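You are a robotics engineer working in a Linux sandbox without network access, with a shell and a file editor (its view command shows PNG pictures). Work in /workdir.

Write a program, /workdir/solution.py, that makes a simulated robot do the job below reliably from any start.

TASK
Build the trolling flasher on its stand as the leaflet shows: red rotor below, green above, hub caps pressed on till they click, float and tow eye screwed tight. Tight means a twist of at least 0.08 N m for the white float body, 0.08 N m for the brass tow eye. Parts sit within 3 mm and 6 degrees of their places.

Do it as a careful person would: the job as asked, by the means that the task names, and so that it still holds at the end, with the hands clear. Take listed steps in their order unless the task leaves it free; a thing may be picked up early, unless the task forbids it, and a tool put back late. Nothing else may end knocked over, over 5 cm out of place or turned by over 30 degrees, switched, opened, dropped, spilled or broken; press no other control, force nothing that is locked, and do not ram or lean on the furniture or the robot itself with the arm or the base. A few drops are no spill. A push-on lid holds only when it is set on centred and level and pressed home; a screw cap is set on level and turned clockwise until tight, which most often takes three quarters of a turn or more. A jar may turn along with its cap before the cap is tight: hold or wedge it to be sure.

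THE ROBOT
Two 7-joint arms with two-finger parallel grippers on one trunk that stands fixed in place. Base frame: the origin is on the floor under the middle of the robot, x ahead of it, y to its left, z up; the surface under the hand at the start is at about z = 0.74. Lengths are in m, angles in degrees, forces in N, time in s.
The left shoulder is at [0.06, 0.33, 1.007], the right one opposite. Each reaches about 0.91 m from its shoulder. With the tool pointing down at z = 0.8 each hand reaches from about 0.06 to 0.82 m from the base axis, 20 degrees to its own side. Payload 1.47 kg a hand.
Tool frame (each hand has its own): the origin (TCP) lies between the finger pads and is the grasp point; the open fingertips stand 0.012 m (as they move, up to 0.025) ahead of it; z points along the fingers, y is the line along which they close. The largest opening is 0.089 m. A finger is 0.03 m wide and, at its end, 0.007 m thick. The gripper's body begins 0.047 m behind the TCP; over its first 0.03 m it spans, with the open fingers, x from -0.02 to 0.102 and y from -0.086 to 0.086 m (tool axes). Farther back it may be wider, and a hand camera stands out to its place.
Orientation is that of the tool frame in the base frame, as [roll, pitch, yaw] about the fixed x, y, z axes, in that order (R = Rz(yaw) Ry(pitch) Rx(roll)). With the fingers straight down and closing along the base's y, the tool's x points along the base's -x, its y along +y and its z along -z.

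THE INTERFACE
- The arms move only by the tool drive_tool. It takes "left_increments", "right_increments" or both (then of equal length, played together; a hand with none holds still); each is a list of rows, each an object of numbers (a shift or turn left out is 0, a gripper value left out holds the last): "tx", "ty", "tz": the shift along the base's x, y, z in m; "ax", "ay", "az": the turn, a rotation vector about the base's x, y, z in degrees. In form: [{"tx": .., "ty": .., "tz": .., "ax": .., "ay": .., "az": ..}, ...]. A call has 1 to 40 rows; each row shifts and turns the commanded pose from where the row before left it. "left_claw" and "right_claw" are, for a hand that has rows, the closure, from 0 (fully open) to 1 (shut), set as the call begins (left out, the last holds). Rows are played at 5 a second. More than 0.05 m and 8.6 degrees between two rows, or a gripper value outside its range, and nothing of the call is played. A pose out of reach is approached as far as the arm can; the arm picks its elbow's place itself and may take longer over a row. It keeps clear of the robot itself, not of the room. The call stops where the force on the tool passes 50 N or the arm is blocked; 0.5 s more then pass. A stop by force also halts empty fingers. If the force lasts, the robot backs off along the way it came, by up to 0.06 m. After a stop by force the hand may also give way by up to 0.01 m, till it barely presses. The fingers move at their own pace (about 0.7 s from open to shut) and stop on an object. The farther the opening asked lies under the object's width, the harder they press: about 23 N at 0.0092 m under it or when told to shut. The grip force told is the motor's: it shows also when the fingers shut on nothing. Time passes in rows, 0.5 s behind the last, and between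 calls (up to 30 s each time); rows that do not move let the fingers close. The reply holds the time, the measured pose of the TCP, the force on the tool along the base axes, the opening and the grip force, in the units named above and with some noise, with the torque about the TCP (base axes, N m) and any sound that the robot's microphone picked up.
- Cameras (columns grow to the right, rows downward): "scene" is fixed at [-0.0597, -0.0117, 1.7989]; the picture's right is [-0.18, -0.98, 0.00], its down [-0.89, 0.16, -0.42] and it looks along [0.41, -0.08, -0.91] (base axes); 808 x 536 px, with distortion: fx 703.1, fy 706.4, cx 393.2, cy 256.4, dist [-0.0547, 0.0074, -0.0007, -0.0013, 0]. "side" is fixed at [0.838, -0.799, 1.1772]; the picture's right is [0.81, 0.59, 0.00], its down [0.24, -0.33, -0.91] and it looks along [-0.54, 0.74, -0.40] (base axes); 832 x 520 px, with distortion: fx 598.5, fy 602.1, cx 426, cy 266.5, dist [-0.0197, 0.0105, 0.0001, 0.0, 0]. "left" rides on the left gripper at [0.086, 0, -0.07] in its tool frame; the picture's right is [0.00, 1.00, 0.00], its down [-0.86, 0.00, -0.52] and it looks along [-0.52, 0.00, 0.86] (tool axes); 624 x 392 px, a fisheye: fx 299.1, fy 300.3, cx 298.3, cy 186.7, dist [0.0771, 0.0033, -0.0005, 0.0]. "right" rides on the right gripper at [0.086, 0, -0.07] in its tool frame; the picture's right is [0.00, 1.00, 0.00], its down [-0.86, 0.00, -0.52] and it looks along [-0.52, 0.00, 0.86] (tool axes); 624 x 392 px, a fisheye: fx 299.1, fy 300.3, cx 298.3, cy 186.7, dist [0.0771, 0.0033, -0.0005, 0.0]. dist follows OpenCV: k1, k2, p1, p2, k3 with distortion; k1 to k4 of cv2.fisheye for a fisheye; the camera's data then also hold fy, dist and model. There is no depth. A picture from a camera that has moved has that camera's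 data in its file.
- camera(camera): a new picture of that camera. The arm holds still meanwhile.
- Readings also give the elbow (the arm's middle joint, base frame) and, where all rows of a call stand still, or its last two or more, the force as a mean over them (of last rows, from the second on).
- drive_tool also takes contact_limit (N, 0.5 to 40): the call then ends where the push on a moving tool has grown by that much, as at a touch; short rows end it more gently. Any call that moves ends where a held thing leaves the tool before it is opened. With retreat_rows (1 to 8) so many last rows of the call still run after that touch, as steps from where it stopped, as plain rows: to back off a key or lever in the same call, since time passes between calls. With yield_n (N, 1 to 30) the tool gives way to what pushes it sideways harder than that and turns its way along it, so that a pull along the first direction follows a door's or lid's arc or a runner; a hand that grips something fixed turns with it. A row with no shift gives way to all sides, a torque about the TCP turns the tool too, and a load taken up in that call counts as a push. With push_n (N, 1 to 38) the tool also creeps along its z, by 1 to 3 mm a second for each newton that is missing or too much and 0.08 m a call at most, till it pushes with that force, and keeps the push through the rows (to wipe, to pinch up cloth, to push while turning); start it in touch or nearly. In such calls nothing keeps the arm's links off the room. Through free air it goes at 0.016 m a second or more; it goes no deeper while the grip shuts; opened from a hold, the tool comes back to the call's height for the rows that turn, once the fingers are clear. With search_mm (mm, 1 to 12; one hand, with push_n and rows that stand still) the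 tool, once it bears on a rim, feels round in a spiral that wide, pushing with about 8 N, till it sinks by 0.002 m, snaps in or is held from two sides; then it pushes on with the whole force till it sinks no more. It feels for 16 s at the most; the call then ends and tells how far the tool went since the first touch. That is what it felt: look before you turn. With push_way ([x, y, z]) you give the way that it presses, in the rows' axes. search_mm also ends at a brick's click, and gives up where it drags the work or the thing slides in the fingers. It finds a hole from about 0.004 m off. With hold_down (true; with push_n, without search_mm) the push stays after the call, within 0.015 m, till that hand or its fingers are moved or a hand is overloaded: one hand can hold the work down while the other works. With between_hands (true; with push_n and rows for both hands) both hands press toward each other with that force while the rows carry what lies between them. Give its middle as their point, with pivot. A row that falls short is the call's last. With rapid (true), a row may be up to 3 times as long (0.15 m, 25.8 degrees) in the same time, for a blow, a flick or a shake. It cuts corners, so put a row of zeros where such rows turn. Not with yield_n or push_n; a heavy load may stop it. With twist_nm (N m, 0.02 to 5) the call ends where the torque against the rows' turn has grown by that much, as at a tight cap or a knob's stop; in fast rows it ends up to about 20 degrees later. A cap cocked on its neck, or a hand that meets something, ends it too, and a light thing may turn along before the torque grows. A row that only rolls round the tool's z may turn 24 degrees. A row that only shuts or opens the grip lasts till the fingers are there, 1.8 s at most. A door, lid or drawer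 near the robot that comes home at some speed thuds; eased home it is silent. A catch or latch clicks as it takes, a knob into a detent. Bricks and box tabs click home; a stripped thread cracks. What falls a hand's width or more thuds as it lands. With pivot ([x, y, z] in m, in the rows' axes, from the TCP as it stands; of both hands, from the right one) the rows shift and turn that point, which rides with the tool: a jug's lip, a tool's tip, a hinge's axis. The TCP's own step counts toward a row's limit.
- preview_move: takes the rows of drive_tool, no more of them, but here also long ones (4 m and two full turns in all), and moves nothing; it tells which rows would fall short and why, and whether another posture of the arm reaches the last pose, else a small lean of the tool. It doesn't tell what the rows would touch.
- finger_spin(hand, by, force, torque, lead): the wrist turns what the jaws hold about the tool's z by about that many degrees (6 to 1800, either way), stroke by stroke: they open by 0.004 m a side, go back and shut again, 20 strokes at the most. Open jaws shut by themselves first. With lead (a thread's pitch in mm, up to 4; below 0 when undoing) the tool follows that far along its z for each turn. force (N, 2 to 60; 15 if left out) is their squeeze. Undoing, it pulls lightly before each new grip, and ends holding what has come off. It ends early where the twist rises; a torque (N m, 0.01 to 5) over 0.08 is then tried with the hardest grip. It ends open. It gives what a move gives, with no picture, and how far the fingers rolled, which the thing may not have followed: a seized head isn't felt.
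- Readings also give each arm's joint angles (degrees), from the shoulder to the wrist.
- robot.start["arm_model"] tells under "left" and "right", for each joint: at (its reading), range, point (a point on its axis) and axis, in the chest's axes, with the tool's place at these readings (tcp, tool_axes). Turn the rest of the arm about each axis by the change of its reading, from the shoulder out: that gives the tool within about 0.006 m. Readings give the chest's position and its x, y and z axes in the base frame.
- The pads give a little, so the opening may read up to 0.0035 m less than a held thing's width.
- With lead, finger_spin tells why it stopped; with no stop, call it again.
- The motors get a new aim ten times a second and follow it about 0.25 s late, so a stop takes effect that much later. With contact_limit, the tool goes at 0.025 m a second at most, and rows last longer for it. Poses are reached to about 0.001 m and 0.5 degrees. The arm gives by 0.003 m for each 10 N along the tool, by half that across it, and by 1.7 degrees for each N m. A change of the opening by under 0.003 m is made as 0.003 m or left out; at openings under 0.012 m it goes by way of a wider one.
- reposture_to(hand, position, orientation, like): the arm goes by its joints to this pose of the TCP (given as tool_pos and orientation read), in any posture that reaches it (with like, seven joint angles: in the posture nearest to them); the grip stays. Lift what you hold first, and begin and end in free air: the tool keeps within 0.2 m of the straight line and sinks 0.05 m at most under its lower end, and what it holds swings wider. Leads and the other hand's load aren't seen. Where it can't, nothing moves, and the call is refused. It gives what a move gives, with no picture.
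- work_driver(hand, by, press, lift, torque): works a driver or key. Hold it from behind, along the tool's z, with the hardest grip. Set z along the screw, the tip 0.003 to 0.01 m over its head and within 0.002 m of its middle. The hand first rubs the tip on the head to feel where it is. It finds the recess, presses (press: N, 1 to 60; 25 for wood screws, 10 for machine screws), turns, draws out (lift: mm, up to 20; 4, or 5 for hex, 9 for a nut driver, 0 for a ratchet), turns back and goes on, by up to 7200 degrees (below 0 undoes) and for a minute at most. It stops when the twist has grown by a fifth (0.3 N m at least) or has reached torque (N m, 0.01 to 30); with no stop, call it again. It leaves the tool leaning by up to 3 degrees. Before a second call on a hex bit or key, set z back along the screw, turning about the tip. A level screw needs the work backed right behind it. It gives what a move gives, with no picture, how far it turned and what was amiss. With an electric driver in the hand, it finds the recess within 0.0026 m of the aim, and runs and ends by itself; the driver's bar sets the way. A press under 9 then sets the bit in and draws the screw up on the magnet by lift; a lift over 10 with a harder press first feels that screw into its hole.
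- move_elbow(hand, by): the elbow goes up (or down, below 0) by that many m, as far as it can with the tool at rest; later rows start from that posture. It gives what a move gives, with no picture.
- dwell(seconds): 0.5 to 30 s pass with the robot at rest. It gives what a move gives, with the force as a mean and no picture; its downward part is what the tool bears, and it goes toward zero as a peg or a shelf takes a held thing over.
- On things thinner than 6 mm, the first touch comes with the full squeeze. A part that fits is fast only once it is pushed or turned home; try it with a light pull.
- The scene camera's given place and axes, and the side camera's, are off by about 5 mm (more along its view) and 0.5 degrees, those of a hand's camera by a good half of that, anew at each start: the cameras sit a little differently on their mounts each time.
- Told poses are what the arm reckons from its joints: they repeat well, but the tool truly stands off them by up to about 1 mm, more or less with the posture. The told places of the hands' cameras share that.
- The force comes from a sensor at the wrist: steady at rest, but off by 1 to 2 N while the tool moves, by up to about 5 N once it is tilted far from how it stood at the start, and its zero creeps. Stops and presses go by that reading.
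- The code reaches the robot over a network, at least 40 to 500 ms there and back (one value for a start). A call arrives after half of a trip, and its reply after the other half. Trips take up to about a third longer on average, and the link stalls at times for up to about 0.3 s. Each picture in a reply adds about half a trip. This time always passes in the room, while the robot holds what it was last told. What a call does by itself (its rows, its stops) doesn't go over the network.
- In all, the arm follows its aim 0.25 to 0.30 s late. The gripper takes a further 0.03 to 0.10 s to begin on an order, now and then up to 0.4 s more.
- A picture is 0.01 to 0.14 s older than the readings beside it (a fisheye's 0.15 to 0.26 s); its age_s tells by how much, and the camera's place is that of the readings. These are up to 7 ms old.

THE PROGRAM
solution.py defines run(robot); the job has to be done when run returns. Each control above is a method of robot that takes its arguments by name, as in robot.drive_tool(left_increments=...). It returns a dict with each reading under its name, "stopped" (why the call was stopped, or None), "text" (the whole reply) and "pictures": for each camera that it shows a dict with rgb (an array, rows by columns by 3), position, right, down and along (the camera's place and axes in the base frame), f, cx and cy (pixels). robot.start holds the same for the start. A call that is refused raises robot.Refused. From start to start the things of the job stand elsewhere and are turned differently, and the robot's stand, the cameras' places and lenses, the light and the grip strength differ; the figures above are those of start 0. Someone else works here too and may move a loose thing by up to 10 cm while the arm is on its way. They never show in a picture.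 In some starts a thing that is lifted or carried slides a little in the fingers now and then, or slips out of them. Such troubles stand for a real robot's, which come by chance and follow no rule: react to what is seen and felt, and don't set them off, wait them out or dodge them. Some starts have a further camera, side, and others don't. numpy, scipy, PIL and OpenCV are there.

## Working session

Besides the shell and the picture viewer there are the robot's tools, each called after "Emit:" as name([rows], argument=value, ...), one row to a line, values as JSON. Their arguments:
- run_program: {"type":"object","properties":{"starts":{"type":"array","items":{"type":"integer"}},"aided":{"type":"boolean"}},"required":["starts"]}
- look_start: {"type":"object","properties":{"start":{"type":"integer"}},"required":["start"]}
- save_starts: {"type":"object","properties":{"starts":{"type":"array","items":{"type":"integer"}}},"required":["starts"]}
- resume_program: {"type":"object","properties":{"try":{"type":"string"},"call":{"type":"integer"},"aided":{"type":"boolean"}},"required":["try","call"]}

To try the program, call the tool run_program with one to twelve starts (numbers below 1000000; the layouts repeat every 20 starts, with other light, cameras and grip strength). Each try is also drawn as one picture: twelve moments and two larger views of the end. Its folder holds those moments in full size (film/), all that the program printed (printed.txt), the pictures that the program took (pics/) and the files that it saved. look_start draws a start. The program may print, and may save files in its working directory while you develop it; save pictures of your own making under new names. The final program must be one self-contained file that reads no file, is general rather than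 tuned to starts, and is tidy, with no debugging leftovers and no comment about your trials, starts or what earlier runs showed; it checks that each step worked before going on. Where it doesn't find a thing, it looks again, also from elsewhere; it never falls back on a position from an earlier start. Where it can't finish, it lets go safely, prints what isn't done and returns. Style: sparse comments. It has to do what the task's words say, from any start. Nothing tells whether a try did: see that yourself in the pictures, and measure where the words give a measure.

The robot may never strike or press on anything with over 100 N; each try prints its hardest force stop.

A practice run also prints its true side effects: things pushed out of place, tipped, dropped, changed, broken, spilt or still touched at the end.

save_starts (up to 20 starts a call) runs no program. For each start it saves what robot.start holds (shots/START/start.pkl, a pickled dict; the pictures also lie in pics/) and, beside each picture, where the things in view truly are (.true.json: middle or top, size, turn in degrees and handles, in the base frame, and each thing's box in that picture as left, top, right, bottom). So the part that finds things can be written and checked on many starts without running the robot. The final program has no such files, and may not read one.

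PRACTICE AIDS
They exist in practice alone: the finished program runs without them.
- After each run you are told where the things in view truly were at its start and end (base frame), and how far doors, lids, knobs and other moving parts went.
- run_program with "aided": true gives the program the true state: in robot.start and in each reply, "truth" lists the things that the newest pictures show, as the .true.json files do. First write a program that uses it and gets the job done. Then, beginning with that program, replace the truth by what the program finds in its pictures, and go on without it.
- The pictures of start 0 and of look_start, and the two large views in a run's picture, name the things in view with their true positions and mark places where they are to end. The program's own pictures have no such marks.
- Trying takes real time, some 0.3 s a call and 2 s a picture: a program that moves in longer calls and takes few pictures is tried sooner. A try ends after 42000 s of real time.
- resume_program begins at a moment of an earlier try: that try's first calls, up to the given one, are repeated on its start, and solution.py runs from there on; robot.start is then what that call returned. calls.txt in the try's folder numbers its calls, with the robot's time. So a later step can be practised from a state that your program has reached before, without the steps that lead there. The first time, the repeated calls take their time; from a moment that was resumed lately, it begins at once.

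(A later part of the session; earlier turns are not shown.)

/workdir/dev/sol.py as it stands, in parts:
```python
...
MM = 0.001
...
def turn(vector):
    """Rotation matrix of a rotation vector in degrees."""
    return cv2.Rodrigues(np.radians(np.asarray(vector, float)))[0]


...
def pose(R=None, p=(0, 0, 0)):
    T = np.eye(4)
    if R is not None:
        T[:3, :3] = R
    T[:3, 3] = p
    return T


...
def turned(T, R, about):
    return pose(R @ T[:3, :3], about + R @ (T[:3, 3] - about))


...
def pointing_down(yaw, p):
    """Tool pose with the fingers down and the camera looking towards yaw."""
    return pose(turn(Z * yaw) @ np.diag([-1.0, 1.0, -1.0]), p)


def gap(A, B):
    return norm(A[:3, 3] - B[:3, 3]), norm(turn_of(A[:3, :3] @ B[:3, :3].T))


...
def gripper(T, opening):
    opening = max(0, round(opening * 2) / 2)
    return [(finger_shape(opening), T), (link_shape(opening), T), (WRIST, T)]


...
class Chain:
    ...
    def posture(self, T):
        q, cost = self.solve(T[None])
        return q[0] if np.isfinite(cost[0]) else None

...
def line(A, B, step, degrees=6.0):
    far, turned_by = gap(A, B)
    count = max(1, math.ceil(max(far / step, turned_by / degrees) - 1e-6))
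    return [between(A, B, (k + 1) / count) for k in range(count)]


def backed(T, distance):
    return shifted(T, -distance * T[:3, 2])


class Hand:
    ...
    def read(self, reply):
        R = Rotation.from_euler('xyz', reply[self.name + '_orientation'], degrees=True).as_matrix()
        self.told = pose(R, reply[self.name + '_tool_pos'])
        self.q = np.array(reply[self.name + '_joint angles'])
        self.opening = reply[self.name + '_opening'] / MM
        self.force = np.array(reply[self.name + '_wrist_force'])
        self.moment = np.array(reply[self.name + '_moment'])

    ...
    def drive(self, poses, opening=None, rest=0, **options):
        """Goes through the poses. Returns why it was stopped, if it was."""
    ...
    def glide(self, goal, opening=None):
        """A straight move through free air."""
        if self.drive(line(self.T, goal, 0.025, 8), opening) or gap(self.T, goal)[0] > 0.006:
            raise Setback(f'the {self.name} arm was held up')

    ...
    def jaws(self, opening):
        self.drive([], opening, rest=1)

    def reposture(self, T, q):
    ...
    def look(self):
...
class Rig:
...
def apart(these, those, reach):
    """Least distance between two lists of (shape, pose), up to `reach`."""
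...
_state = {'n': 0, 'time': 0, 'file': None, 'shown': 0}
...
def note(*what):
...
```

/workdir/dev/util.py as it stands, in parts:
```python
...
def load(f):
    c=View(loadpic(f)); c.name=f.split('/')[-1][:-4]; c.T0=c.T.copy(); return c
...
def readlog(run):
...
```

```bash
cd /workdir && cat dev/devtools.py dev/logwrap.py dev/util.py tmp/d1.py dev/e5.py
```

```text
# ---- development only
import pickle as _pickle, time as _time, traceback as _tb, os as _os
_state = {'n': 0, 'time': 0, 'file': None, 'shown': 0}
_NAMED = {**{'kind ' + n: k for n, k in KINDS.items()}, **{'shape ' + n: k.shape for n, k in KINDS.items()},
          'STAND': STAND, 'TRAY': TRAY, 'KEEL_TRAY': KEEL_TRAY}


class _P(_pickle.Pickler):
    def persistent_id(self, o):
        if isinstance(o, (Kind, Shape)):
            return next((n for n, x in _NAMED.items() if x is o), None)


class _U(_pickle.Unpickler):
    def persistent_load(self, n):
        return _NAMED[n]

    def find_class(self, module, name):
        return globals()[name] if name in ('Thing', 'Room') else super().find_class(module, name)


def _plain(o):
    if isinstance(o, (Thing, Room)): return ('@' + type(o).__name__, _plain(o.__dict__))
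    if isinstance(o, dict): return {k: _plain(v) for k, v in o.items()}
    if isinstance(o, (list, tuple)): return type(o)(_plain(v) for v in o)
    return o


def _rich(o):
    if isinstance(o, tuple) and len(o) == 2 and isinstance(o[0], str) and o[0].startswith('@'):
        x = object.__new__(globals()[o[0][1:]]); x.__dict__.update(_rich(o[1])); return x
    if isinstance(o, dict): return {k: _rich(v) for k, v in o.items()}
    if isinstance(o, (list, tuple)): return type(o)(_rich(v) for v in o)
    return o


def save_state(f, o):
    with open(f, 'wb') as h: _P(h).dump(_plain(o))


def load_state(f):
    with open(f, 'rb') as h: return _rich(_U(h).load())


def note(*what):
    with np.printoptions(precision=2, suppress=True, linewidth=200):
        text = f"[{_state['n']} t{_state['time']:.0f} c{_time.process_time():.0f}] " + ' '.join(str(round(float(w), 2) if isinstance(w, (float, np.floating)) else w) for w in what)
    text = ' '.join(text.split(' ')) if '\n' in text else ' '.join(text.split())
    if _state['file']:
        with open(_state['file'], 'a') as f: print(text, file=f)
    elif _os.environ.get('NOTES'): print(text)


def _crop(c, T, half, n, items, gamma=0.75):
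    a = unit(T - c.eye); up = Z if abs(a[2]) < 0.97 else -c.T[:3, 1]; r = unit(np.cross(a, up)); d = np.cross(a, r)
    g = np.linspace(-half, half, n); A, B = np.meshgrid(g, g)
    uv = c.project(T + A.reshape(-1, 1) * r + B.reshape(-1, 1) * d).reshape(n, n, 2).astype(np.float32)
    im = (255 * (cv2.remap(c.rgb, uv[..., 0], uv[..., 1], cv2.INTER_CUBIC) / 255.) ** gamma).astype(np.uint8)
    for k, (shape, S) in enumerate(items):
        o = Outline(c, shape, S); P = apply(S, o.points) - c.eye; P = P * (norm(T - c.eye) / (P @ a))[:, None] + c.eye - T
        for p in P:
            x, y = (p @ r + half) / (2 * half) * (n - 1), (p @ d + half) / (2 * half) * (n - 1)
            cv2.circle(im, (int(x * 16), int(y * 16)), 10, [(0, 255, 255), (255, 255, 0), (255, 255, 255)][k % 3], -1, cv2.LINE_AA, 4)
    return im


def show(name, views, items, centre, half=0.04, n=300):
    if not _state['file']: return
    im = np.hstack([_crop(v, centre, half, n, items) for v in views])
    cv2.putText(im, f"{_state['n']} {name}", (2, 12), 0, 0.45, (255, 255, 255))
    _state['shown'] += 1
    cv2.imwrite(f"show_{_state['n']:04d}_{_state['shown']:03d}_{name.replace(' ', '_')}.jpg", im[..., ::-1], [cv2.IMWRITE_JPEG_QUALITY, 92])


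# ---- development only
import pickle as _pickle, time as _time, traceback as _tb


class _Logged:
    def __init__(self, robot):
        self.robot, self.Refused, self.start = robot, robot.Refused, robot.start
        self.file = open('log.pkl', 'wb')
        self.n = 0
        self.keep('start', {}, robot.start)

    def keep(self, name, args, reply):
        if isinstance(reply, dict):
            reply = dict(reply)
            if 'pictures' in reply:
                reply['pictures'] = {k: {a: b for a, b in v.items() if a != 'rgb'} for k, v in reply['pictures'].items()}
        _pickle.dump((name, args, reply, _time.process_time()), self.file)
        self.file.flush()

    def __getattr__(self, name):
        def call(**args):
            try:
                reply = getattr(self.robot, name)(**args)
            except self.robot.Refused as e:
                self.keep(name, args, str(e))
                self.n += 1
                raise
            self.keep(name, args, reply)
            self.n += 1
            if isinstance(reply, dict) and 'time' in reply:
                _state['time'] = reply['time']
            _state['n'] = self.n
            return reply
        return call


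_state = {'n': 0, 'time': 0}
_run = run


def note(*what):
    with open('notes.txt', 'a') as f, np.printoptions(precision=2, suppress=True, linewidth=200):
        print(f"[{_state['n']} t{_state['time']:.0f} c{_time.process_time():.0f}]", *[round(w, 3) if isinstance(w, float) else w for w in what], file=f)


def run(robot):
    try:
        _run(_Logged(robot))
    except Exception:
        note(_tb.format_exc())
        print(_tb.format_exc()[-700:])
    print('cpu', round(_time.process_time()), 'calls', _state['n'])
import sys,glob,json,pickle,time; sys.path.insert(0,'/workdir/dev')
from sol import *
np.set_printoptions(precision=3,suppress=True,linewidth=170)
def loadpic(f):
    d=json.load(open(f[:-3]+'json')); d['rgb']=cv2.imread(f)[...,::-1].copy(); return d
def load(f):
    c=View(loadpic(f)); c.name=f.split('/')[-1][:-4]; c.T0=c.T.copy(); return c
def crop(c,T,half=0.04,n=300,items=(),gamma=0.75,up=None,label=None):
    T=np.asarray(T,float); a=unit(T-c.eye); up=Z if abs(a[2])<0.97 else -c.T[:3,1]; r=unit(np.cross(a,up)); d=np.cross(a,r)
    g=np.linspace(-half,half,n); A,B=np.meshgrid(g,g)
    uv=c.project(T+A.reshape(-1,1)*r+B.reshape(-1,1)*d).reshape(n,n,2).astype(np.float32)
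    im=cv2.remap(c.rgb,uv[...,0],uv[...,1],cv2.INTER_CUBIC); im=(255*(im/255.)**gamma).astype(np.uint8)
    for shape,S in items:
        o=Outline(c,shape,S); P=apply(S,o.points)-c.eye; P=P*(norm(T-c.eye)/(P@a))[:,None]+c.eye-T
        for p,ou in zip(P,o.outer):
            x,y=(p@r+half)/(2*half)*(n-1),(p@d+half)/(2*half)*(n-1)
            cv2.circle(im,(int(x*16),int(y*16)),12,(0,255,255) if ou else (255,0,255),-1,cv2.LINE_AA,4)
    cv2.putText(im,label or getattr(c,'name',''),(2,12),0,0.4,(255,255,0))
    return im
def ortho(c,O,u,v,xr,yr,ppm=8,gamma=0.75):
    """picture on the plane O + x u + y v (mm ranges), with a 5 mm grid of dots"""
    xs=np.arange(xr[0],xr[1],1/ppm); ys=np.arange(yr[1],yr[0],-1/ppm); A,B=np.meshgrid(xs,ys)
    uv=c.project(O+MM*(A[...,None]*u+B[...,None]*v)).astype(np.float32)
    im=cv2.remap(c.rgb,uv[...,0],uv[...,1],cv2.INTER_CUBIC); im=(255*(im/255.)**gamma).astype(np.uint8)
    for x in range(int(np.ceil(xr[0]/5))*5,xr[1],5):
        for y in range(int(np.ceil(yr[0]/5))*5,yr[1],5):
            cv2.circle(im,(int((x-xr[0])*ppm),int((yr[1]-y)*ppm)),2 if x==0 or y==0 else 1,(0,255,255) if x%10==0 and y%10==0 else (0,0,255),-1)
    return im
def save(f,rows):
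    w=max(sum(i.shape[1] for i in r) for r in rows); out=[]
    for r in rows:
        h=max(i.shape[0] for i in r)
        x=np.hstack([np.pad(i,((0,h-i.shape[0]),(0,0),(0,0))) for i in r]); out.append(np.pad(x,((0,0),(0,w-x.shape[1]),(0,0))))
    cv2.imwrite(f,np.vstack(out)[...,::-1])
def readlog(run):
    out=[]
    with open(run+'/log.pkl','rb') as f:
        while True:
            try: out.append(pickle.load(f))
            except EOFError: break
    F=sorted(glob.glob(run+'/pics/*.png')); P={}
    for f in F:
        n,c=f.split('/')[-1][:-4].split('_',1); P.setdefault(c,[]).append(f)
    for name,args,reply,t in out:
        if isinstance(reply,dict):
            for c,d in reply.get('pictures',{}).items():
                if P.get(c): d['file']=P[c].pop(0)
    return out
def withrgb(d):
    d=dict(d); d['rgb']=cv2.imread(d['file'])[...,::-1].copy(); return d
def toolpose(r,h): return pose(Rotation.from_euler('xyz',r[h+'_orientation'],degrees=True).as_matrix(),r[h+'_tool_pos'])
def surveyrun(s): return glob.glob(f'/workdir/runs/00[56]_start{s}')[0]
def surveydata(s):
    L=readlog(surveyrun(s)); out={h:[] for h in HANDS}; truth={}
    for name,args,r,t in L:
        if 'left_tool_pos' in r: last=r
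        for h in HANDS:
            if h in r.get('pictures',{}): out[h].append((withrgb(r['pictures'][h]),toolpose(last,h),last[h+'_opening']))
        for th in r.get('truth',[]): truth[th['name'],tuple(th['centre'])]=th
    return out,list(truth.values())
def surveyviews(s):
    D,truth=surveydata(s); M=pickle.load(open('/workdir/tmp/mounts.pkl','rb')); V=[]
    for h in HANDS:
        cast=colour_cast([d[0] for d in D[h][1:]])
        for p,T,o in D[h][1:]:
            v=View(p,cast); tool=v.T@inv(MOUNT); v.T=tool@M[s,h]; v.hands=gripper(tool,89.5)[:2]; v.hand=h; v.name=p['file'].split('/')[-1][:-4]; V.append(v)
    return V,truth

PAL=np.array([(255,0,0),(0,255,0),(255,100,255),(255,255,0),(255,150,0),(190,190,190),(50,50,50),(110,80,40),(0,70,70),(0,0,0)],np.float32)
def labels(v):
    s=np.dstack([v.share(c) for c in range(10)]); return (s@PAL).clip(0,255).astype(np.uint8)
def surveyworld(s):
    V,truth=surveyviews(s); room,things=load_state(f'/workdir/tmp/world{s}.pkl')
    for v in V: v.blockers=room.fixtures
    return V,truth,room,things
import sys; sys.path.insert(0,'dev')
from util import *
NAME={'red rotor hub':'red hub','green rotor hub':'green hub','red hub cap':'red cap','red leaf vane':'red vane','green leaf vane':'green vane','pink spacer bead':'bead','yellow keel weight':'keel'}
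WANT={'keel':1,'bead':3,'float':1,'eye':1,'red hub':1,'green hub':1,'red cap':1,'green cap':1,'red vane':4,'green vane':4}
for s in map(int,sys.argv[1:]):
    V,truth=surveyviews(s); t0=time.process_time()
    p=loadpic(sorted(glob.glob(surveyrun(s)+'/pics/*scene.png'))[-1]); G=Ground(V+[View(p,colour_cast([p]))])
    room=Room(G); room.fit_trays(G.trays(),V); room.stand=fit_flat(STAND,G.stand(),V,(0,90))[1]
    ts=[t for t in truth if t['name']=='rigging stand'][0]
    msg=f"{s} trays {[int(sh is KEEL_TRAY) for sh,T in room.trays]} stand {wrap(heading(room.stand[:3,0])-ts['yaw'],180):.1f}"
    for v in V:
        v.blockers=room.fixtures; v.claim(STAND,room.stand)
    t1=time.process_time()
    things=find_things(list(KINDS.values()),V,room)
    print(msg,f'{t1-t0:.1f}s {time.process_time()-t1:.1f}s',{k:sum(t.kind.name==k for t in things)-n for k,n in WANT.items() if sum(t.kind.name==k for t in things)!=n})
    for t in truth:
        if t['name'] not in NAME: continue
        c=[x for x in things if x.kind.name==NAME[t['name']]]
        if not c: continue
        x=min(c,key=lambda x:norm(apply(x.T,x.shape.middle)-t['centre'])); e=(apply(x.T,x.shape.middle)-t['centre'])/MM; tl=angle(x.T[:3,2],Z); d=tl-t['tilt']
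        if x.kind.name=='bead': d=min(abs(d),abs(180-tl-t['tilt']))
        dy=wrap(heading(x.T[:3,0])-t['yaw'],x.kind.spin) if x.kind.spin and (t['tilt']<10 or x.kind.spin==360) else 0
        if norm(e)>3.5 or abs(d)>6 or abs(dy)>5: print('   BAD',x.kind.name,t['centre'],e,round(tl),t['tilt'],round(dy),round(x.merit),x.lie)
    save_state(f'tmp/world{s}.pkl',(room,things))
def run(robot):
    st = robot.start
    chest = pose(np.array(st['chest axes']).T, st['chest position'])
    ch = {h: Chain(st['arm_model'][h], chest) for h in HANDS}
    cur = {}; S = {'t': 0}
    def read(r, name='', goals={}):
        for h in HANDS: cur[h] = pose(Rotation.from_euler('xyz', r[h + '_orientation'], degrees=True).as_matrix(), r[h + '_tool_pos'])
        for h, T in goals.items():
            note(name, h, 'dt', round(r['time'] - S['t'], 1), r['stopped'], np.round(r[h + '_joint angles']).astype(int), 'err', (cur[h][:3, 3] - T[:3, 3]) / MM, round(gap(cur[h], T)[1], 2), 'elbow', r[h + '_elbow'])
        S['t'] = r['time']
    read(st)
    def go(name, rapid=True, **goals):
        n = max(max(math.ceil(gap(T, cur[h])[0] / 0.04), math.ceil(gap(T, cur[h])[1] / (14 if rapid else 6))) for h, T in goals.items())
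        kw = {}
        for h, T in goals.items():
            P = [cur[h]] + list(ch[h].sweep(cur[h], T, n))
            kw[h + '_increments'] = [dict(zip(('tx', 'ty', 'tz', 'ax', 'ay', 'az'), map(float, np.r_[B[:3, 3] - A[:3, 3], turn_of(B @ inv(A))]))) for A, B in zip(P, P[1:])] + [{}] * rapid
        r = robot.drive_tool(rapid=rapid, **kw); read(r, f'{name} n={n}', goals)
        if r['stopped']: note(r['text'][:300])
    def repo(h, T):
        q = ch[h].solve(T[None])[0][0]
        try: read(robot.reposture_to(hand=h, position=T[:3, 3].tolist(), orientation=Rotation.from_matrix(T[:3, :3]).as_euler('xyz', degrees=True).tolist(), like=q.tolist()), f'repo {q.round()}', {h: T})
        except robot.Refused as e: note('refused', e)
    def P(yaw, lean, p): return pointing_down(yaw, p) @ pose(turn(Y * lean))
    repo('left', P(180, 15, [0.42, 0.36, 0.97])); repo('right', P(180, 15, [0.42, -0.40, 0.97]))
    repo('left', P(180, 15, [0.42, 0.30, 0.97])); repo('left', P(180, 0, [0.42, 0.2, 0.9])); repo('left', P(90, 0, [0.42, 0.2, 0.9])); repo('left', P(180, 0, [0.42, 0.2, 0.9]))
    for y in (0.2, 0.32):
        go('lean', left=P(180, 30, [0.42, y, 0.87]))
        for d in ([1, 0, 0], [0.5, 0, 0], [-0.5, 0, 0], [0, 0.5, 0], [0, -0.5, 0]):
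            go(f'small {d}', rapid=False, left=shifted(cur['left'], np.array(d) * MM))
        go('tilt 2', rapid=False, left=turned(cur['left'], turn(X * 2), cur['left'][:3, 3]))
        go('tilt -4', rapid=False, left=turned(cur['left'], turn(X * -4), cur['left'][:3, 3]))
        for yaw in (90, 270, 130):
            go(f'stand {yaw}', left=P(yaw, 30, [0.42, -0.05, 0.92]))
        go('back', left=P(180, 0, [0.42, 0.2, 0.9]))
    go('lean45', left=P(180, 45, [0.42, 0.33, 0.87]))
    go('back', left=P(180, 0, [0.42, 0.2, 0.93]))
    robot.drive_tool(left_increments=[{}], right_increments=[{}], left_claw=0.85, right_claw=0.85)
    for d in (0.08, 0.03, 0.018, 0.012, 0.006):
        c = np.array([0.38, 0.0, 0.92])
        L = P(180, 0, c); L = turned(L, turn(X * -45), c); R = P(90, 0, c); R = turned(R, turn(X * 45), c)
        go(f'meet {d}', rapid=d > 0.05, left=shifted(L, -L[:3, 2] * (d + 0.025)), right=shifted(R, -R[:3, 2] * (d + 0.02)))
        note(cur['left'][:3, 2], cur['right'][:3, 2])
    robot.camera(camera='left')
```

View /workdir/start0/pics/000_side.png

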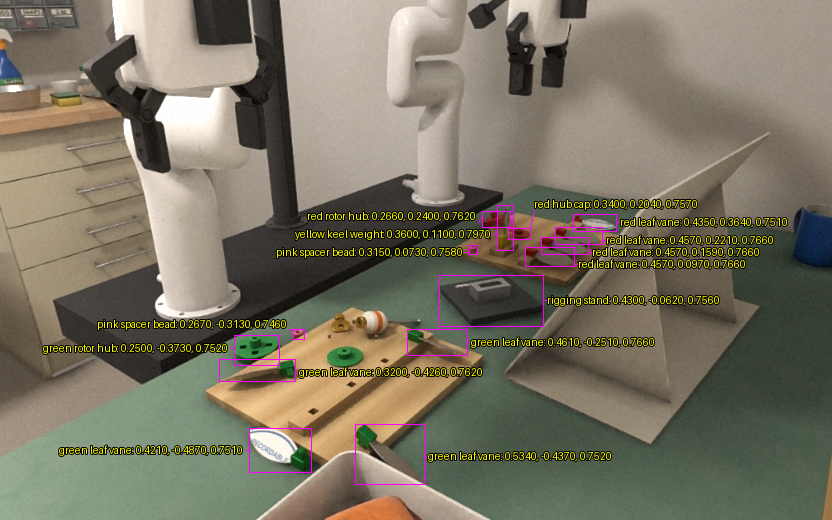

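View /workdir/tmp/leaf.png

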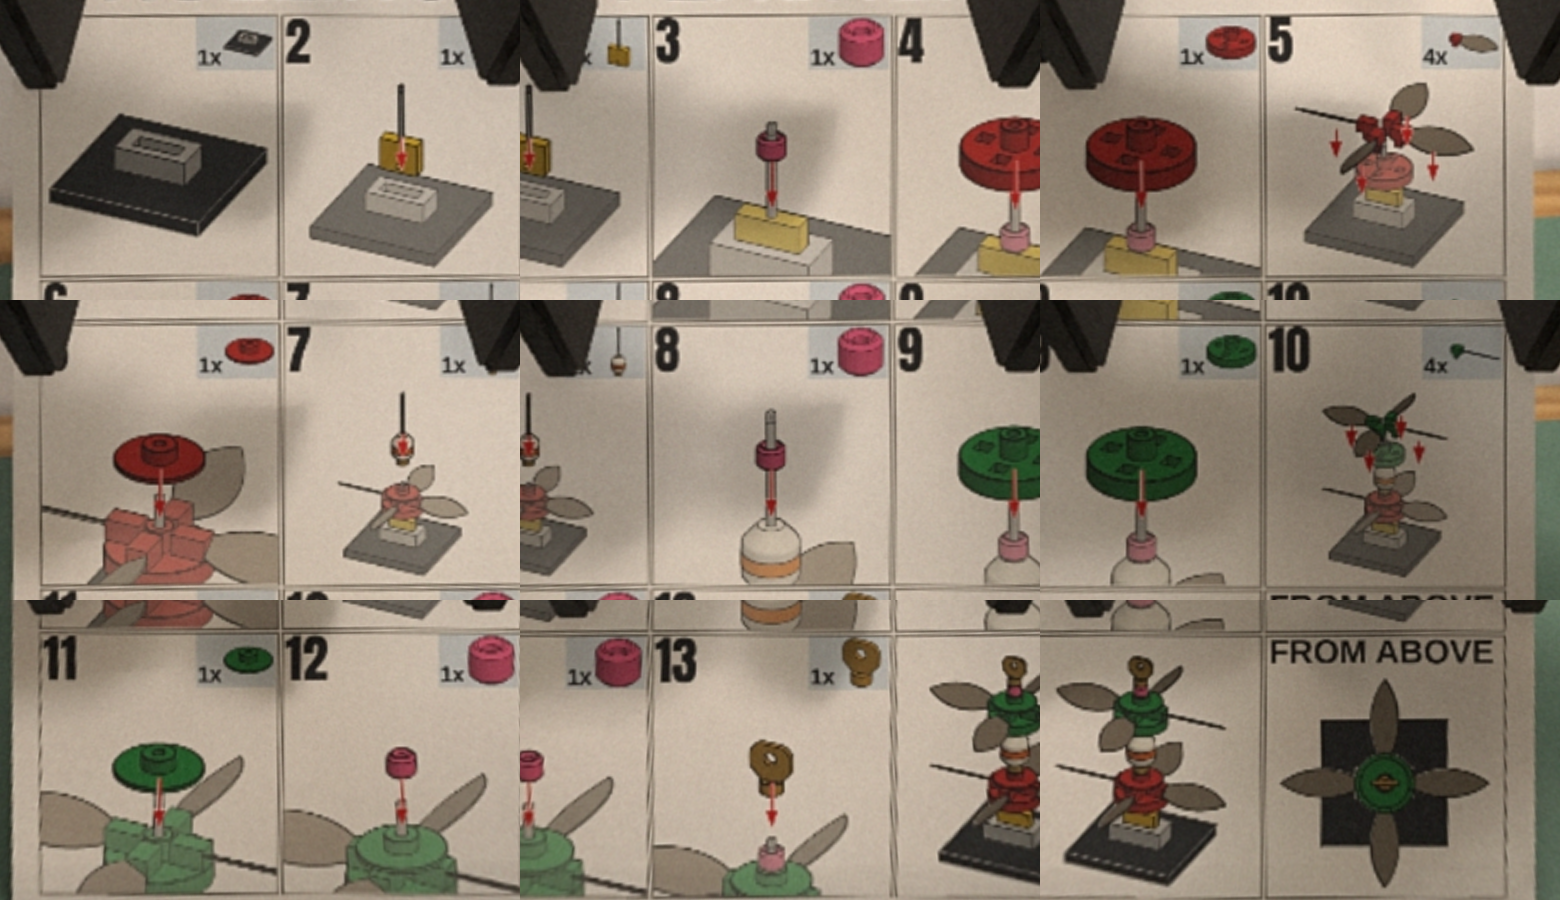

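```bash
cd /workdir && cat runs/007_start*/notes.txt | cut -c1-220 | tail -45; python - <<'E'
import json
t=json.load(open('shots/0/pics/000_scene.true.json'))
for x in (t if isinstance(t,list) else t.get('things',t)): print(str(x)[:260])
E
```

```text
left_orientation: [171.8, -10.1, -15.1]
left_wrist_force: [0.4, 0.2, 0.4]
left_moment: [-0.02, 0.08, 0.0]
left_opening: 0.0128
left_grasp_force: 0.1
left_joint angles: [122.9, -77.9, -70.2, 136.9, -73.4, 82.7, 67.1]
left_elbow: [0.255, 0.5409, 1.0859
[35 t67 c1] [ 0.13 -0.18 -0.97] [ 0.23  0.08 -0.97]
[36 t70 c1] meet 0.018 n=16 left dt 3.2 stopped in row 6 (left hand): the arm was blocked (upper arm on something outside); the commanded pose is now the measured one [124 -80 -71 138 -73  76  72] err [ 16.8   27.19 -26.
[36 t70 c1] meet 0.018 n=16 right dt 3.2 stopped in row 6 (left hand): the arm was blocked (upper arm on something outside); the commanded pose is now the measured one [ -7 -32   7 149  22  54  17] err [  25.6  -253.33  
[36 t70 c1] time: 70.2
left_tool_pos: [0.3968, 0.0576, 0.9239]
left_orientation: [162.5, -9.1, -11.0]
left_wrist_force: [0.4, 2.0, -0.6]
left_moment: [-0.23, 0.07, -0.03]
left_opening: 0.0128
left_grasp_force: 0.0
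left_joint angles: [123.8, -80.5, -71.3, 137.5, -72.9, 75.7, 71.7]
left_elbow: [0.2602, 0.54, 1.07
[36 t70 c1] [ 0.09 -0.32 -0.94] [ 0.17  0.25 -0.95]
[37 t73 c1] meet 0.012 n=12 left dt 3.1 stopped in row 5 (left hand): the arm was blocked (upper arm on something outside); the commanded pose is now the measured one [124 -82 -73 138 -73  69  75] err [  6.4    4.94 -17.
[37 t73 c1] meet 0.012 n=12 right dt 3.1 stopped in row 5 (left hand): the arm was blocked (upper arm on something outside); the commanded pose is now the measured one [ -4 -29  12 149  34  54  34] err [  18.3  -186.37  
[37 t73 c1] time: 73.3
left_tool_pos: [0.3864, 0.0311, 0.9289]
left_orientation: [155.0, -7.6, -8.3]
left_wrist_force: [-0.3, 2.2, 0.4]
left_moment: [-0.19, -0.02, 0.02]
left_opening: 0.0128
left_grasp_force: 0.0
left_joint angles: [124.5, -82.5, -72.9, 138.5, -73.3, 69.4, 75.1]
left_elbow: [0.2641, 0.54, 1.059
[37 t73 c1] [ 0.06 -0.44 -0.9 ] [ 0.12  0.39 -0.91]
[38 t77 c1] meet 0.006 n=9 left dt 4.1 stopped in row 5 (left hand): the arm was blocked (upper arm on something outside); the commanded pose is now the measured one [127 -83 -76 138 -75  63  80] err [ -0.8  -21.12 -12.0
[38 t77 c1] meet 0.006 n=9 right dt 4.1 stopped in row 5 (left hand): the arm was blocked (upper arm on something outside); the commanded pose is now the measured one [  0 -26  16 148  44  53  48] err [  13.7  -127.62   
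[38 t77 c1] time: 77.4
left_tool_pos: [0.3792, 0.0008, 0.9299]
left_orientation: [149.4, -6.2, -6.2]
left_wrist_force: [0.4, 0.7, 0.0]
left_moment: [-0.1, 0.04, 0.0]
left_opening: 0.0128
left_grasp_force: 0.1
left_joint angles: [127.4, -82.9, -75.5, 138.4, -75.2, 63.1, 79.5]
left_elbow: [0.276, 0.5291, 1.0558]

[38 t77 c1] [ 0.04 -0.52 -0.86] [ 0.07  0.49 -0.87]
{'name': 'rigging stand', 'centre': [0.43, -0.062, 0.756], 'size': [0.12, 0.12, 0.033], 'yaw': -123.0, 'tilt': 0, 'foot_top_z': [0.74, 0.773], 'box': [326, 210, 421, 297]}
{'name': 'yellow keel weight', 'centre': [0.36, 0.11, 0.797], 'size': [0.036, 0.012, 0.087], 'yaw': -90.0, 'tilt': 0, 'foot_top_z': [0.754, 0.841], 'box': [261, 286, 287, 311]}
{'name': 'pink spacer bead', 'centre': [0.465, 0.258, 0.758], 'size': [0.015, 0.015, 0.012], 'yaw': 100.0, 'tilt': 0, 'foot_top_z': [0.752, 0.764], 'box': [174, 258, 185, 268]}
{'name': 'pink spacer bead', 'centre': [0.315, 0.073, 0.758], 'size': [0.015, 0.015, 0.012], 'yaw': -104.0, 'tilt': 0, 'foot_top_z': [0.752, 0.764], 'box': [296, 324, 306, 335]}
{'name': 'pink spacer bead', 'centre': [0.267, -0.313, 0.746], 'size': [0.015, 0.015, 0.012], 'yaw': -74.0, 'tilt': 0, 'foot_top_z': [0.74, 0.752], 'box': [539, 313, 549, 324]}
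{'name': 'red rotor hub', 'centre': [0.266, 0.24, 0.762], 'size': [0.056, 0.056, 0.024], 'yaw': 7.0, 'tilt': 21, 'foot_top_z': [0.739, 0.784], 'box': [179, 357, 218, 396]}
{'name': 'red leaf vane', 'centre': [0.435, 0.364, 0.751], 'size': [0.089, 0.027, 0.024], 'yaw': 10.0, 'tilt': 174, 'foot_top_z': [0.737, 0.764], 'box': [107, 269, 128, 319]}
{'name': 'red leaf vane', 'centre': [0.457, 0.221, 0.766], 'size': [0.089, 0.027, 0.024], 'yaw': 0.0, 'tilt': 0, 'foot_top_z': [0.754, 0.778], 'box': [191, 237, 210, 287]}
{'name': 'red leaf vane', 'centre': [0.457, 0.159, 0.766], 'size': [0.089, 0.027, 0.024], 'yaw': 0.0, 'tilt': 0, 'foot_top_z': [0.754, 0.778], 'box': [228, 230, 247, 281]}
{'name': 'red leaf vane', 'centre': [0.457, 0.097, 0.766], 'size': [0.089, 0.027, 0.024], 'yaw': 0.0, 'tilt': 0, 'foot_top_z': [0.754, 0.778], 'box': [266, 224, 284, 275]}
{'name': 'green rotor hub', 'centre': [0.25, -0.373, 0.752], 'size': [0.056, 0.056, 0.024], 'yaw': 136.0, 'tilt': 0, 'foot_top_z': [0.74, 0.764], 'box': [565, 304, 584, 322]}
{'name': 'green leaf vane', 'centre': [0.461, -0.251, 0.766], 'size': [0.089, 0.027, 0.024], 'yaw': 0.0, 'tilt': 0, 'foot_top_z': [0.754, 0.778], 'box': [471, 189, 491, 237]}
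{'name': 'green leaf vane', 'centre': [0.421, -0.487, 0.751], 'size': [0.089, 0.027, 0.024], 'yaw': -180.0, 'tilt': 175, 'foot_top_z': [0.737, 0.764], 'box': [606, 192, 628, 240]}
{'name': 'green leaf vane', 'centre': [0.32, -0.426, 0.762], 'size': [0.089, 0.027, 0.024], 'yaw': -116.0, 'tilt': 74, 'foot_top_z': [0.742, 0.781], 'box': [576, 261, 632, 285]}
{'name': 'green leaf vane', 'centre': [0.534, -0.437, 0.752], 'size': [0.089, 0.027, 0.024], 'yaw': 0.0, 'tilt': 20, 'foot_top_z': [0.726, 0.778], 'box': [562, 148, 585, 184]}
{'name': 'red hub cap', 'centre': [0.34, 0.204, 0.757], 'size': [0.047, 0.047, 0.011], 'yaw': -90.0, 'tilt': 0, 'foot_top_z': [0.752, 0.763], 'box': [204, 315, 234, 343]}
```

```bash
cd /workdir && python - <<'E'
s=open('dev/logwrap.py').read()
a=s.index("_state = {'n'"); b=s.index('def run(robot)')
s=s[:a]+"_run = run\n\n\n"+s[b:]
s=s.replace("def run(robot):\n    try:","def run(robot):\n    _state['file'] = 'notes.txt'\n    try:")
s=s.replace("import pickle as _pickle, time as _time, traceback as _tb\n","")
s=s.replace("print('cpu', round(_time.process_time()), 'calls', _state['n'])","import resource\n    print('cpu', round(_time.process_time()), 'calls', _state['n'], 'MB', resource.getrusage(0).ru_maxrss // 1024)")
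open('dev/logwrap.py','w').write(s)
E
cat > dev/e6.py <<'E'
def run(robot):
    rig = Rig(robot); L, R = rig.hands['left'], rig.hands['right']
    def P(yaw, lean, p): return pointing_down(yaw, p) @ pose(turn(Y * lean))
    for h, y in ((L, 0.36), (R, -0.40)):
        T = P(180, 15, [0.42, y, 0.97]); h.reposture(T, h.chain.posture(T)); h.look(); note(h.name, h.bias / MM, h.q)
    c = np.array([0.38, -0.02, 0.88])
    for yl, yr, ol, orr in ((180, 180, 14, 14), (180, 90, 14, 14), (180, 90, 6, 30)):
        L.jaws(ol); R.jaws(orr)
        A = turned(P(yl, 0, c), turn(X * -50), c); B = turned(P(yr, 0, c), turn(X * 50), c)
        for h, T in ((L, A), (R, B)):
            G = backed(T, 0.09); q = h.chain.posture(G); note(h.name, q); h.reposture(G, q); note(h.name, h.q, gap(h.T, G))
        L.glide(backed(A, 0.03))
        for want in (20, 10, 6, 3, 1.5):
            d = next(d for d in np.arange(0.09, -0.05, -0.0002) if apart(gripper(backed(B, d), R.opening), gripper(L.T, L.opening), 0.03) < want * MM)
            T0 = L.T; G = backed(B, d)
            st = R.drive(line(R.T, G, 0.008))
            note('want', want, 'got', apart(gripper(R.T, R.opening), gripper(L.T, L.opening), 0.03) / MM, 'miss', gap(R.T, G)[0] / MM, 'left moved', gap(T0, L.T)[0] / MM, st, R.force)
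        R.look()
        st = L.drive(line(L.T, backed(A, 0.08), 0.015)); note('left back', st, gap(L.T, backed(A, 0.08)))
        R.glide(backed(B, 0.09))
E
cat dev/build.sh; dev/build.sh; cat dev/sol.py dev/e6.py dev/logwrap.py > solution.py; python -c "import solution"
```

```text
#!/bin/bash
cd /workdir; cat src/[a-z]_*.py dev/devtools.py > dev/sol.py
```

Emit:
run_program(starts=[0], aided=true)

```text
start 0: the program ran to its end; ended at 64 s after 43 calls; force stops 0; side effects: none; picture: runs/008_start0/film.png
truly, at the start (base frame, m): rigging stand middle [0.43, -0.062, 0.756], turned -123.0 degrees; yellow keel weight middle [0.36, 0.11, 0.797], turned -90.0 degrees; pink spacer bead middle [0.465, 0.258, 0.758], turned 100.0 degrees; pink spacer bead middle [0.315, 0.073, 0.758], turned -104.0 degrees; pink spacer bead middle [0.267, -0.313, 0.746], turned -74.0 degrees; red rotor hub middle [0.266, 0.24, 0.762], turned 7.0 degrees; red leaf vane middle [0.435, 0.364, 0.751], turned 10.0 degrees; red leaf vane middle [0.457, 0.221, 0.766], turned 0.0 degrees; red leaf vane middle [0.457, 0.159, 0.766], turned 0.0 degrees; red leaf vane middle [0.457, 0.097, 0.766], turned 0.0 degrees; green rotor hub middle [0.25, -0.373, 0.752], turned 136.0 degrees; green leaf vane middle [0.461, -0.251, 0.766], turned 0.0 degrees; green leaf vane middle [0.421, -0.487, 0.751], turned -180.0 degrees; green leaf vane middle [0.32, -0.426, 0.762], turned -116.0 degrees; green leaf vane middle [0.534, -0.437, 0.752], turned 0.0 degrees; red hub cap middle [0.34, 0.204, 0.757], turned -90.0 degrees
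truly, at the end (base frame, m): rigging stand middle [0.43, -0.062, 0.756], turned -123.0 degrees; yellow keel weight middle [0.36, 0.11, 0.797], turned -90.0 degrees; pink spacer bead middle [0.465, 0.258, 0.758], turned 100.0 degrees; pink spacer bead middle [0.315, 0.073, 0.758], turned -104.0 degrees; pink spacer bead middle [0.267, -0.313, 0.746], turned -74.0 degrees; red rotor hub middle [0.266, 0.24, 0.762], turned 7.0 degrees; red leaf vane middle [0.435, 0.364, 0.751], turned 10.0 degrees; red leaf vane middle [0.457, 0.221, 0.766], turned 0.0 degrees; red leaf vane middle [0.457, 0.159, 0.766], turned 0.0 degrees; red leaf vane middle [0.457, 0.097, 0.766], turned 0.0 degrees; green rotor hub middle [0.25, -0.373, 0.752], turned 136.0 degrees; green leaf vane middle [0.461, -0.251, 0.766], turned 0.0 degrees; green leaf vane middle [0.421, -0.487, 0.751], turned -180.0 degrees; green leaf vane middle [0.32, -0.426, 0.762], turned -116.0 degrees; green leaf vane middle [0.534, -0.437, 0.752], turned 0.0 degrees; red hub cap middle [0.34, 0.204, 0.757], turned -90.0 degrees
cpu 2 calls 43 MB 113
```

```bash
cd /workdir && cut -c1-330 runs/008_start0/notes.txt; python - <<'E'
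import sys; sys.path.insert(0,'dev')
from util import *
L=readlog('runs/008_start0')
print(L[12][2]['text'])
E
```

```text
[2 t4 c1] left [-1.02 -0.45 -0.18] [ -5.3 -32.9 -0.3 151. 1.9 46.8 -6.4]
[4 t8 c1] right [-0.53 0.32 0.21] [-12.8 -31.4 0.3 149.9 4.6 46.8 -15.5]
[6 t12 c1] left [ 26.4 -14.79 -1.9 148.5 70.09 47.3 -26.87]
[7 t15 c1] left [ 24.6 -14.5 -0.4 148.2 70.3 47.8 -26.9] (0.0006048407832111741, 0.24487766449527257)
[7 t15 c1] right [ 18.91 -17.58 -2.14 150.68 65.91 52.62 -28.74]
[8 t17 c1] right [ 17.6 -17.4 -1. 150.6 66.3 52.9 -28.9] (0.00015081417947201167, 0.1414213472624245)
[10 t20 c1] want 20 got 19.87 miss 0.48 left moved 0.55 None [-0.1 -0.6 0.4]
[11 t22 c1] want 10 got 10.46 miss 0.53 left moved 0.0 None [-0.1 -0.4 0.4]
[12 t23 c1] want 6 got 5.95 miss 0.31 left moved 0.0 None [-0.1 -0.5 0.5]
[13 t24 c1] want 3 got 2.21 miss 0.86 left moved 0.0 None [ 0.1 -0.4 0.6]
[14 t25 c1] want 1.5 got 1.66 miss 0.76 left moved 0.0 None [ 0. -0.4 0.5]
[16 t27 c1] left back None (0.001513072086931945, 0.19999999999999465)
[19 t31 c1] left [ 26.4 -14.79 -1.9 148.5 70.09 47.3 -26.87]
[20 t32 c1] left [ 24.4 -14.7 -0.1 148.4 70.5 47.7 -27.4] (0.0006627250750894638, 0.2236067750451233)
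[20 t32 c1] right [ 18.91 -17.57 -2.14 150.67 65.91 52.62 61.26]
[21 t35 c1] right [ 18.6 -17.6 -2. 150.7 66.2 52.9 60.9] (0.00033577815179855523, 0.20000000000000723)
[23 t38 c1] want 20 got 19.46 miss 0.69 left moved 1.24 None [-0.2 -0.4 0.5]
[24 t40 c1] want 10 got 9.36 miss 0.37 left moved 0.14 None [-0.1 -0.2 0.3]
[25 t41 c1] want 6 got 5.81 miss 0.55 left moved 0.1 None [ 0.3 -0.4 0.4]
[26 t42 c1] want 3 got 2.74 miss 0.78 left moved 0.1 None [ 0. -0.3 0.3]
[27 t43 c2] want 1.5 got 1.53 miss 1.12 left moved 0.1 None [ 0.2 -0.4 0.3]
[29 t45 c2] left back None (0.00037837134857980067, 0.14142134726242167)
[32 t49 c2] left [ 26.4 -14.79 -1.9 148.5 70.09 47.3 -26.87]
[33 t50 c2] left [ 24.2 -14.7 0. 148.3 70.3 48. -27.2] (0.00044140479934293836, 0.2236067750451239)
[33 t50 c2] right [ 18.91 -17.57 -2.14 150.67 65.91 52.62 61.26]
[34 t52 c2] right [ 18.3 -17.3 -2. 150.6 66.2 53. 60.6] (0.00027110757415921077, 0.21132124318596432)
[36 t55 c2] want 20 got 20.12 miss 0.53 left moved 0.51 None [ 0.1 -0.6 0.2]
[37 t56 c2] want 10 got 9.45 miss 1.02 left moved 0.0 None [-0.2 -0.4 0.6]
[38 t57 c2] want 6 got 6.11 miss 0.61 left moved 0.0 None [ 0. -0.4 0.6]
[39 t58 c2] want 3 got 2.65 miss 0.71 left moved 0.0 None [-0.1 -0.4 0.6]
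[40 t60 c2] want 1.5 got 1.6 miss 0.79 left moved 0.0 None [ 0. -0.4 0.7]
[42 t62 c2] left back None (0.0008054311540242181, 0.3162277298936412)
time: 22.6
left_tool_pos: [0.38, 0.0034, 0.8993]
left_orientation: [130.0, -0.1, -0.1]
left_wrist_force: [-0.1, 0.5, 0.6]
left_moment: [-0.01, -0.01, 0.02]
left_opening: 0.0141
left_grasp_force: 0.1
left_joint angles: [28.9, -5.1, 3.8, 145.2, 81.8, 41.0, -34.3]
left_elbow: [0.081, 0.314, 1.303]
right_tool_pos: [0.3805, -0.0577, 0.9113]
right_orientation: [-129.9, 0.1, -0.1]
right_wrist_force: [-0.1, -0.5, 0.5]
right_moment: [-0.03, 0.0, -0.01]
right_opening: 0.0141
right_grasp_force: 0.1
right_joint angles: [20.9, -11.5, 2.1, 149.6, 74.1, 47.6, -33.2]
right_elbow: [0.0529, -0.3309, 1.305]
right joints allow a turn about the tool's z of: [200.0, -140.0]
chest position: [0.0, 0.0001, 1.0071]
chest axes: [[1.0, 0.0, 0.0], [0.0, 1.0, 0.0], [0.0, 0.0, 1.0]]
```

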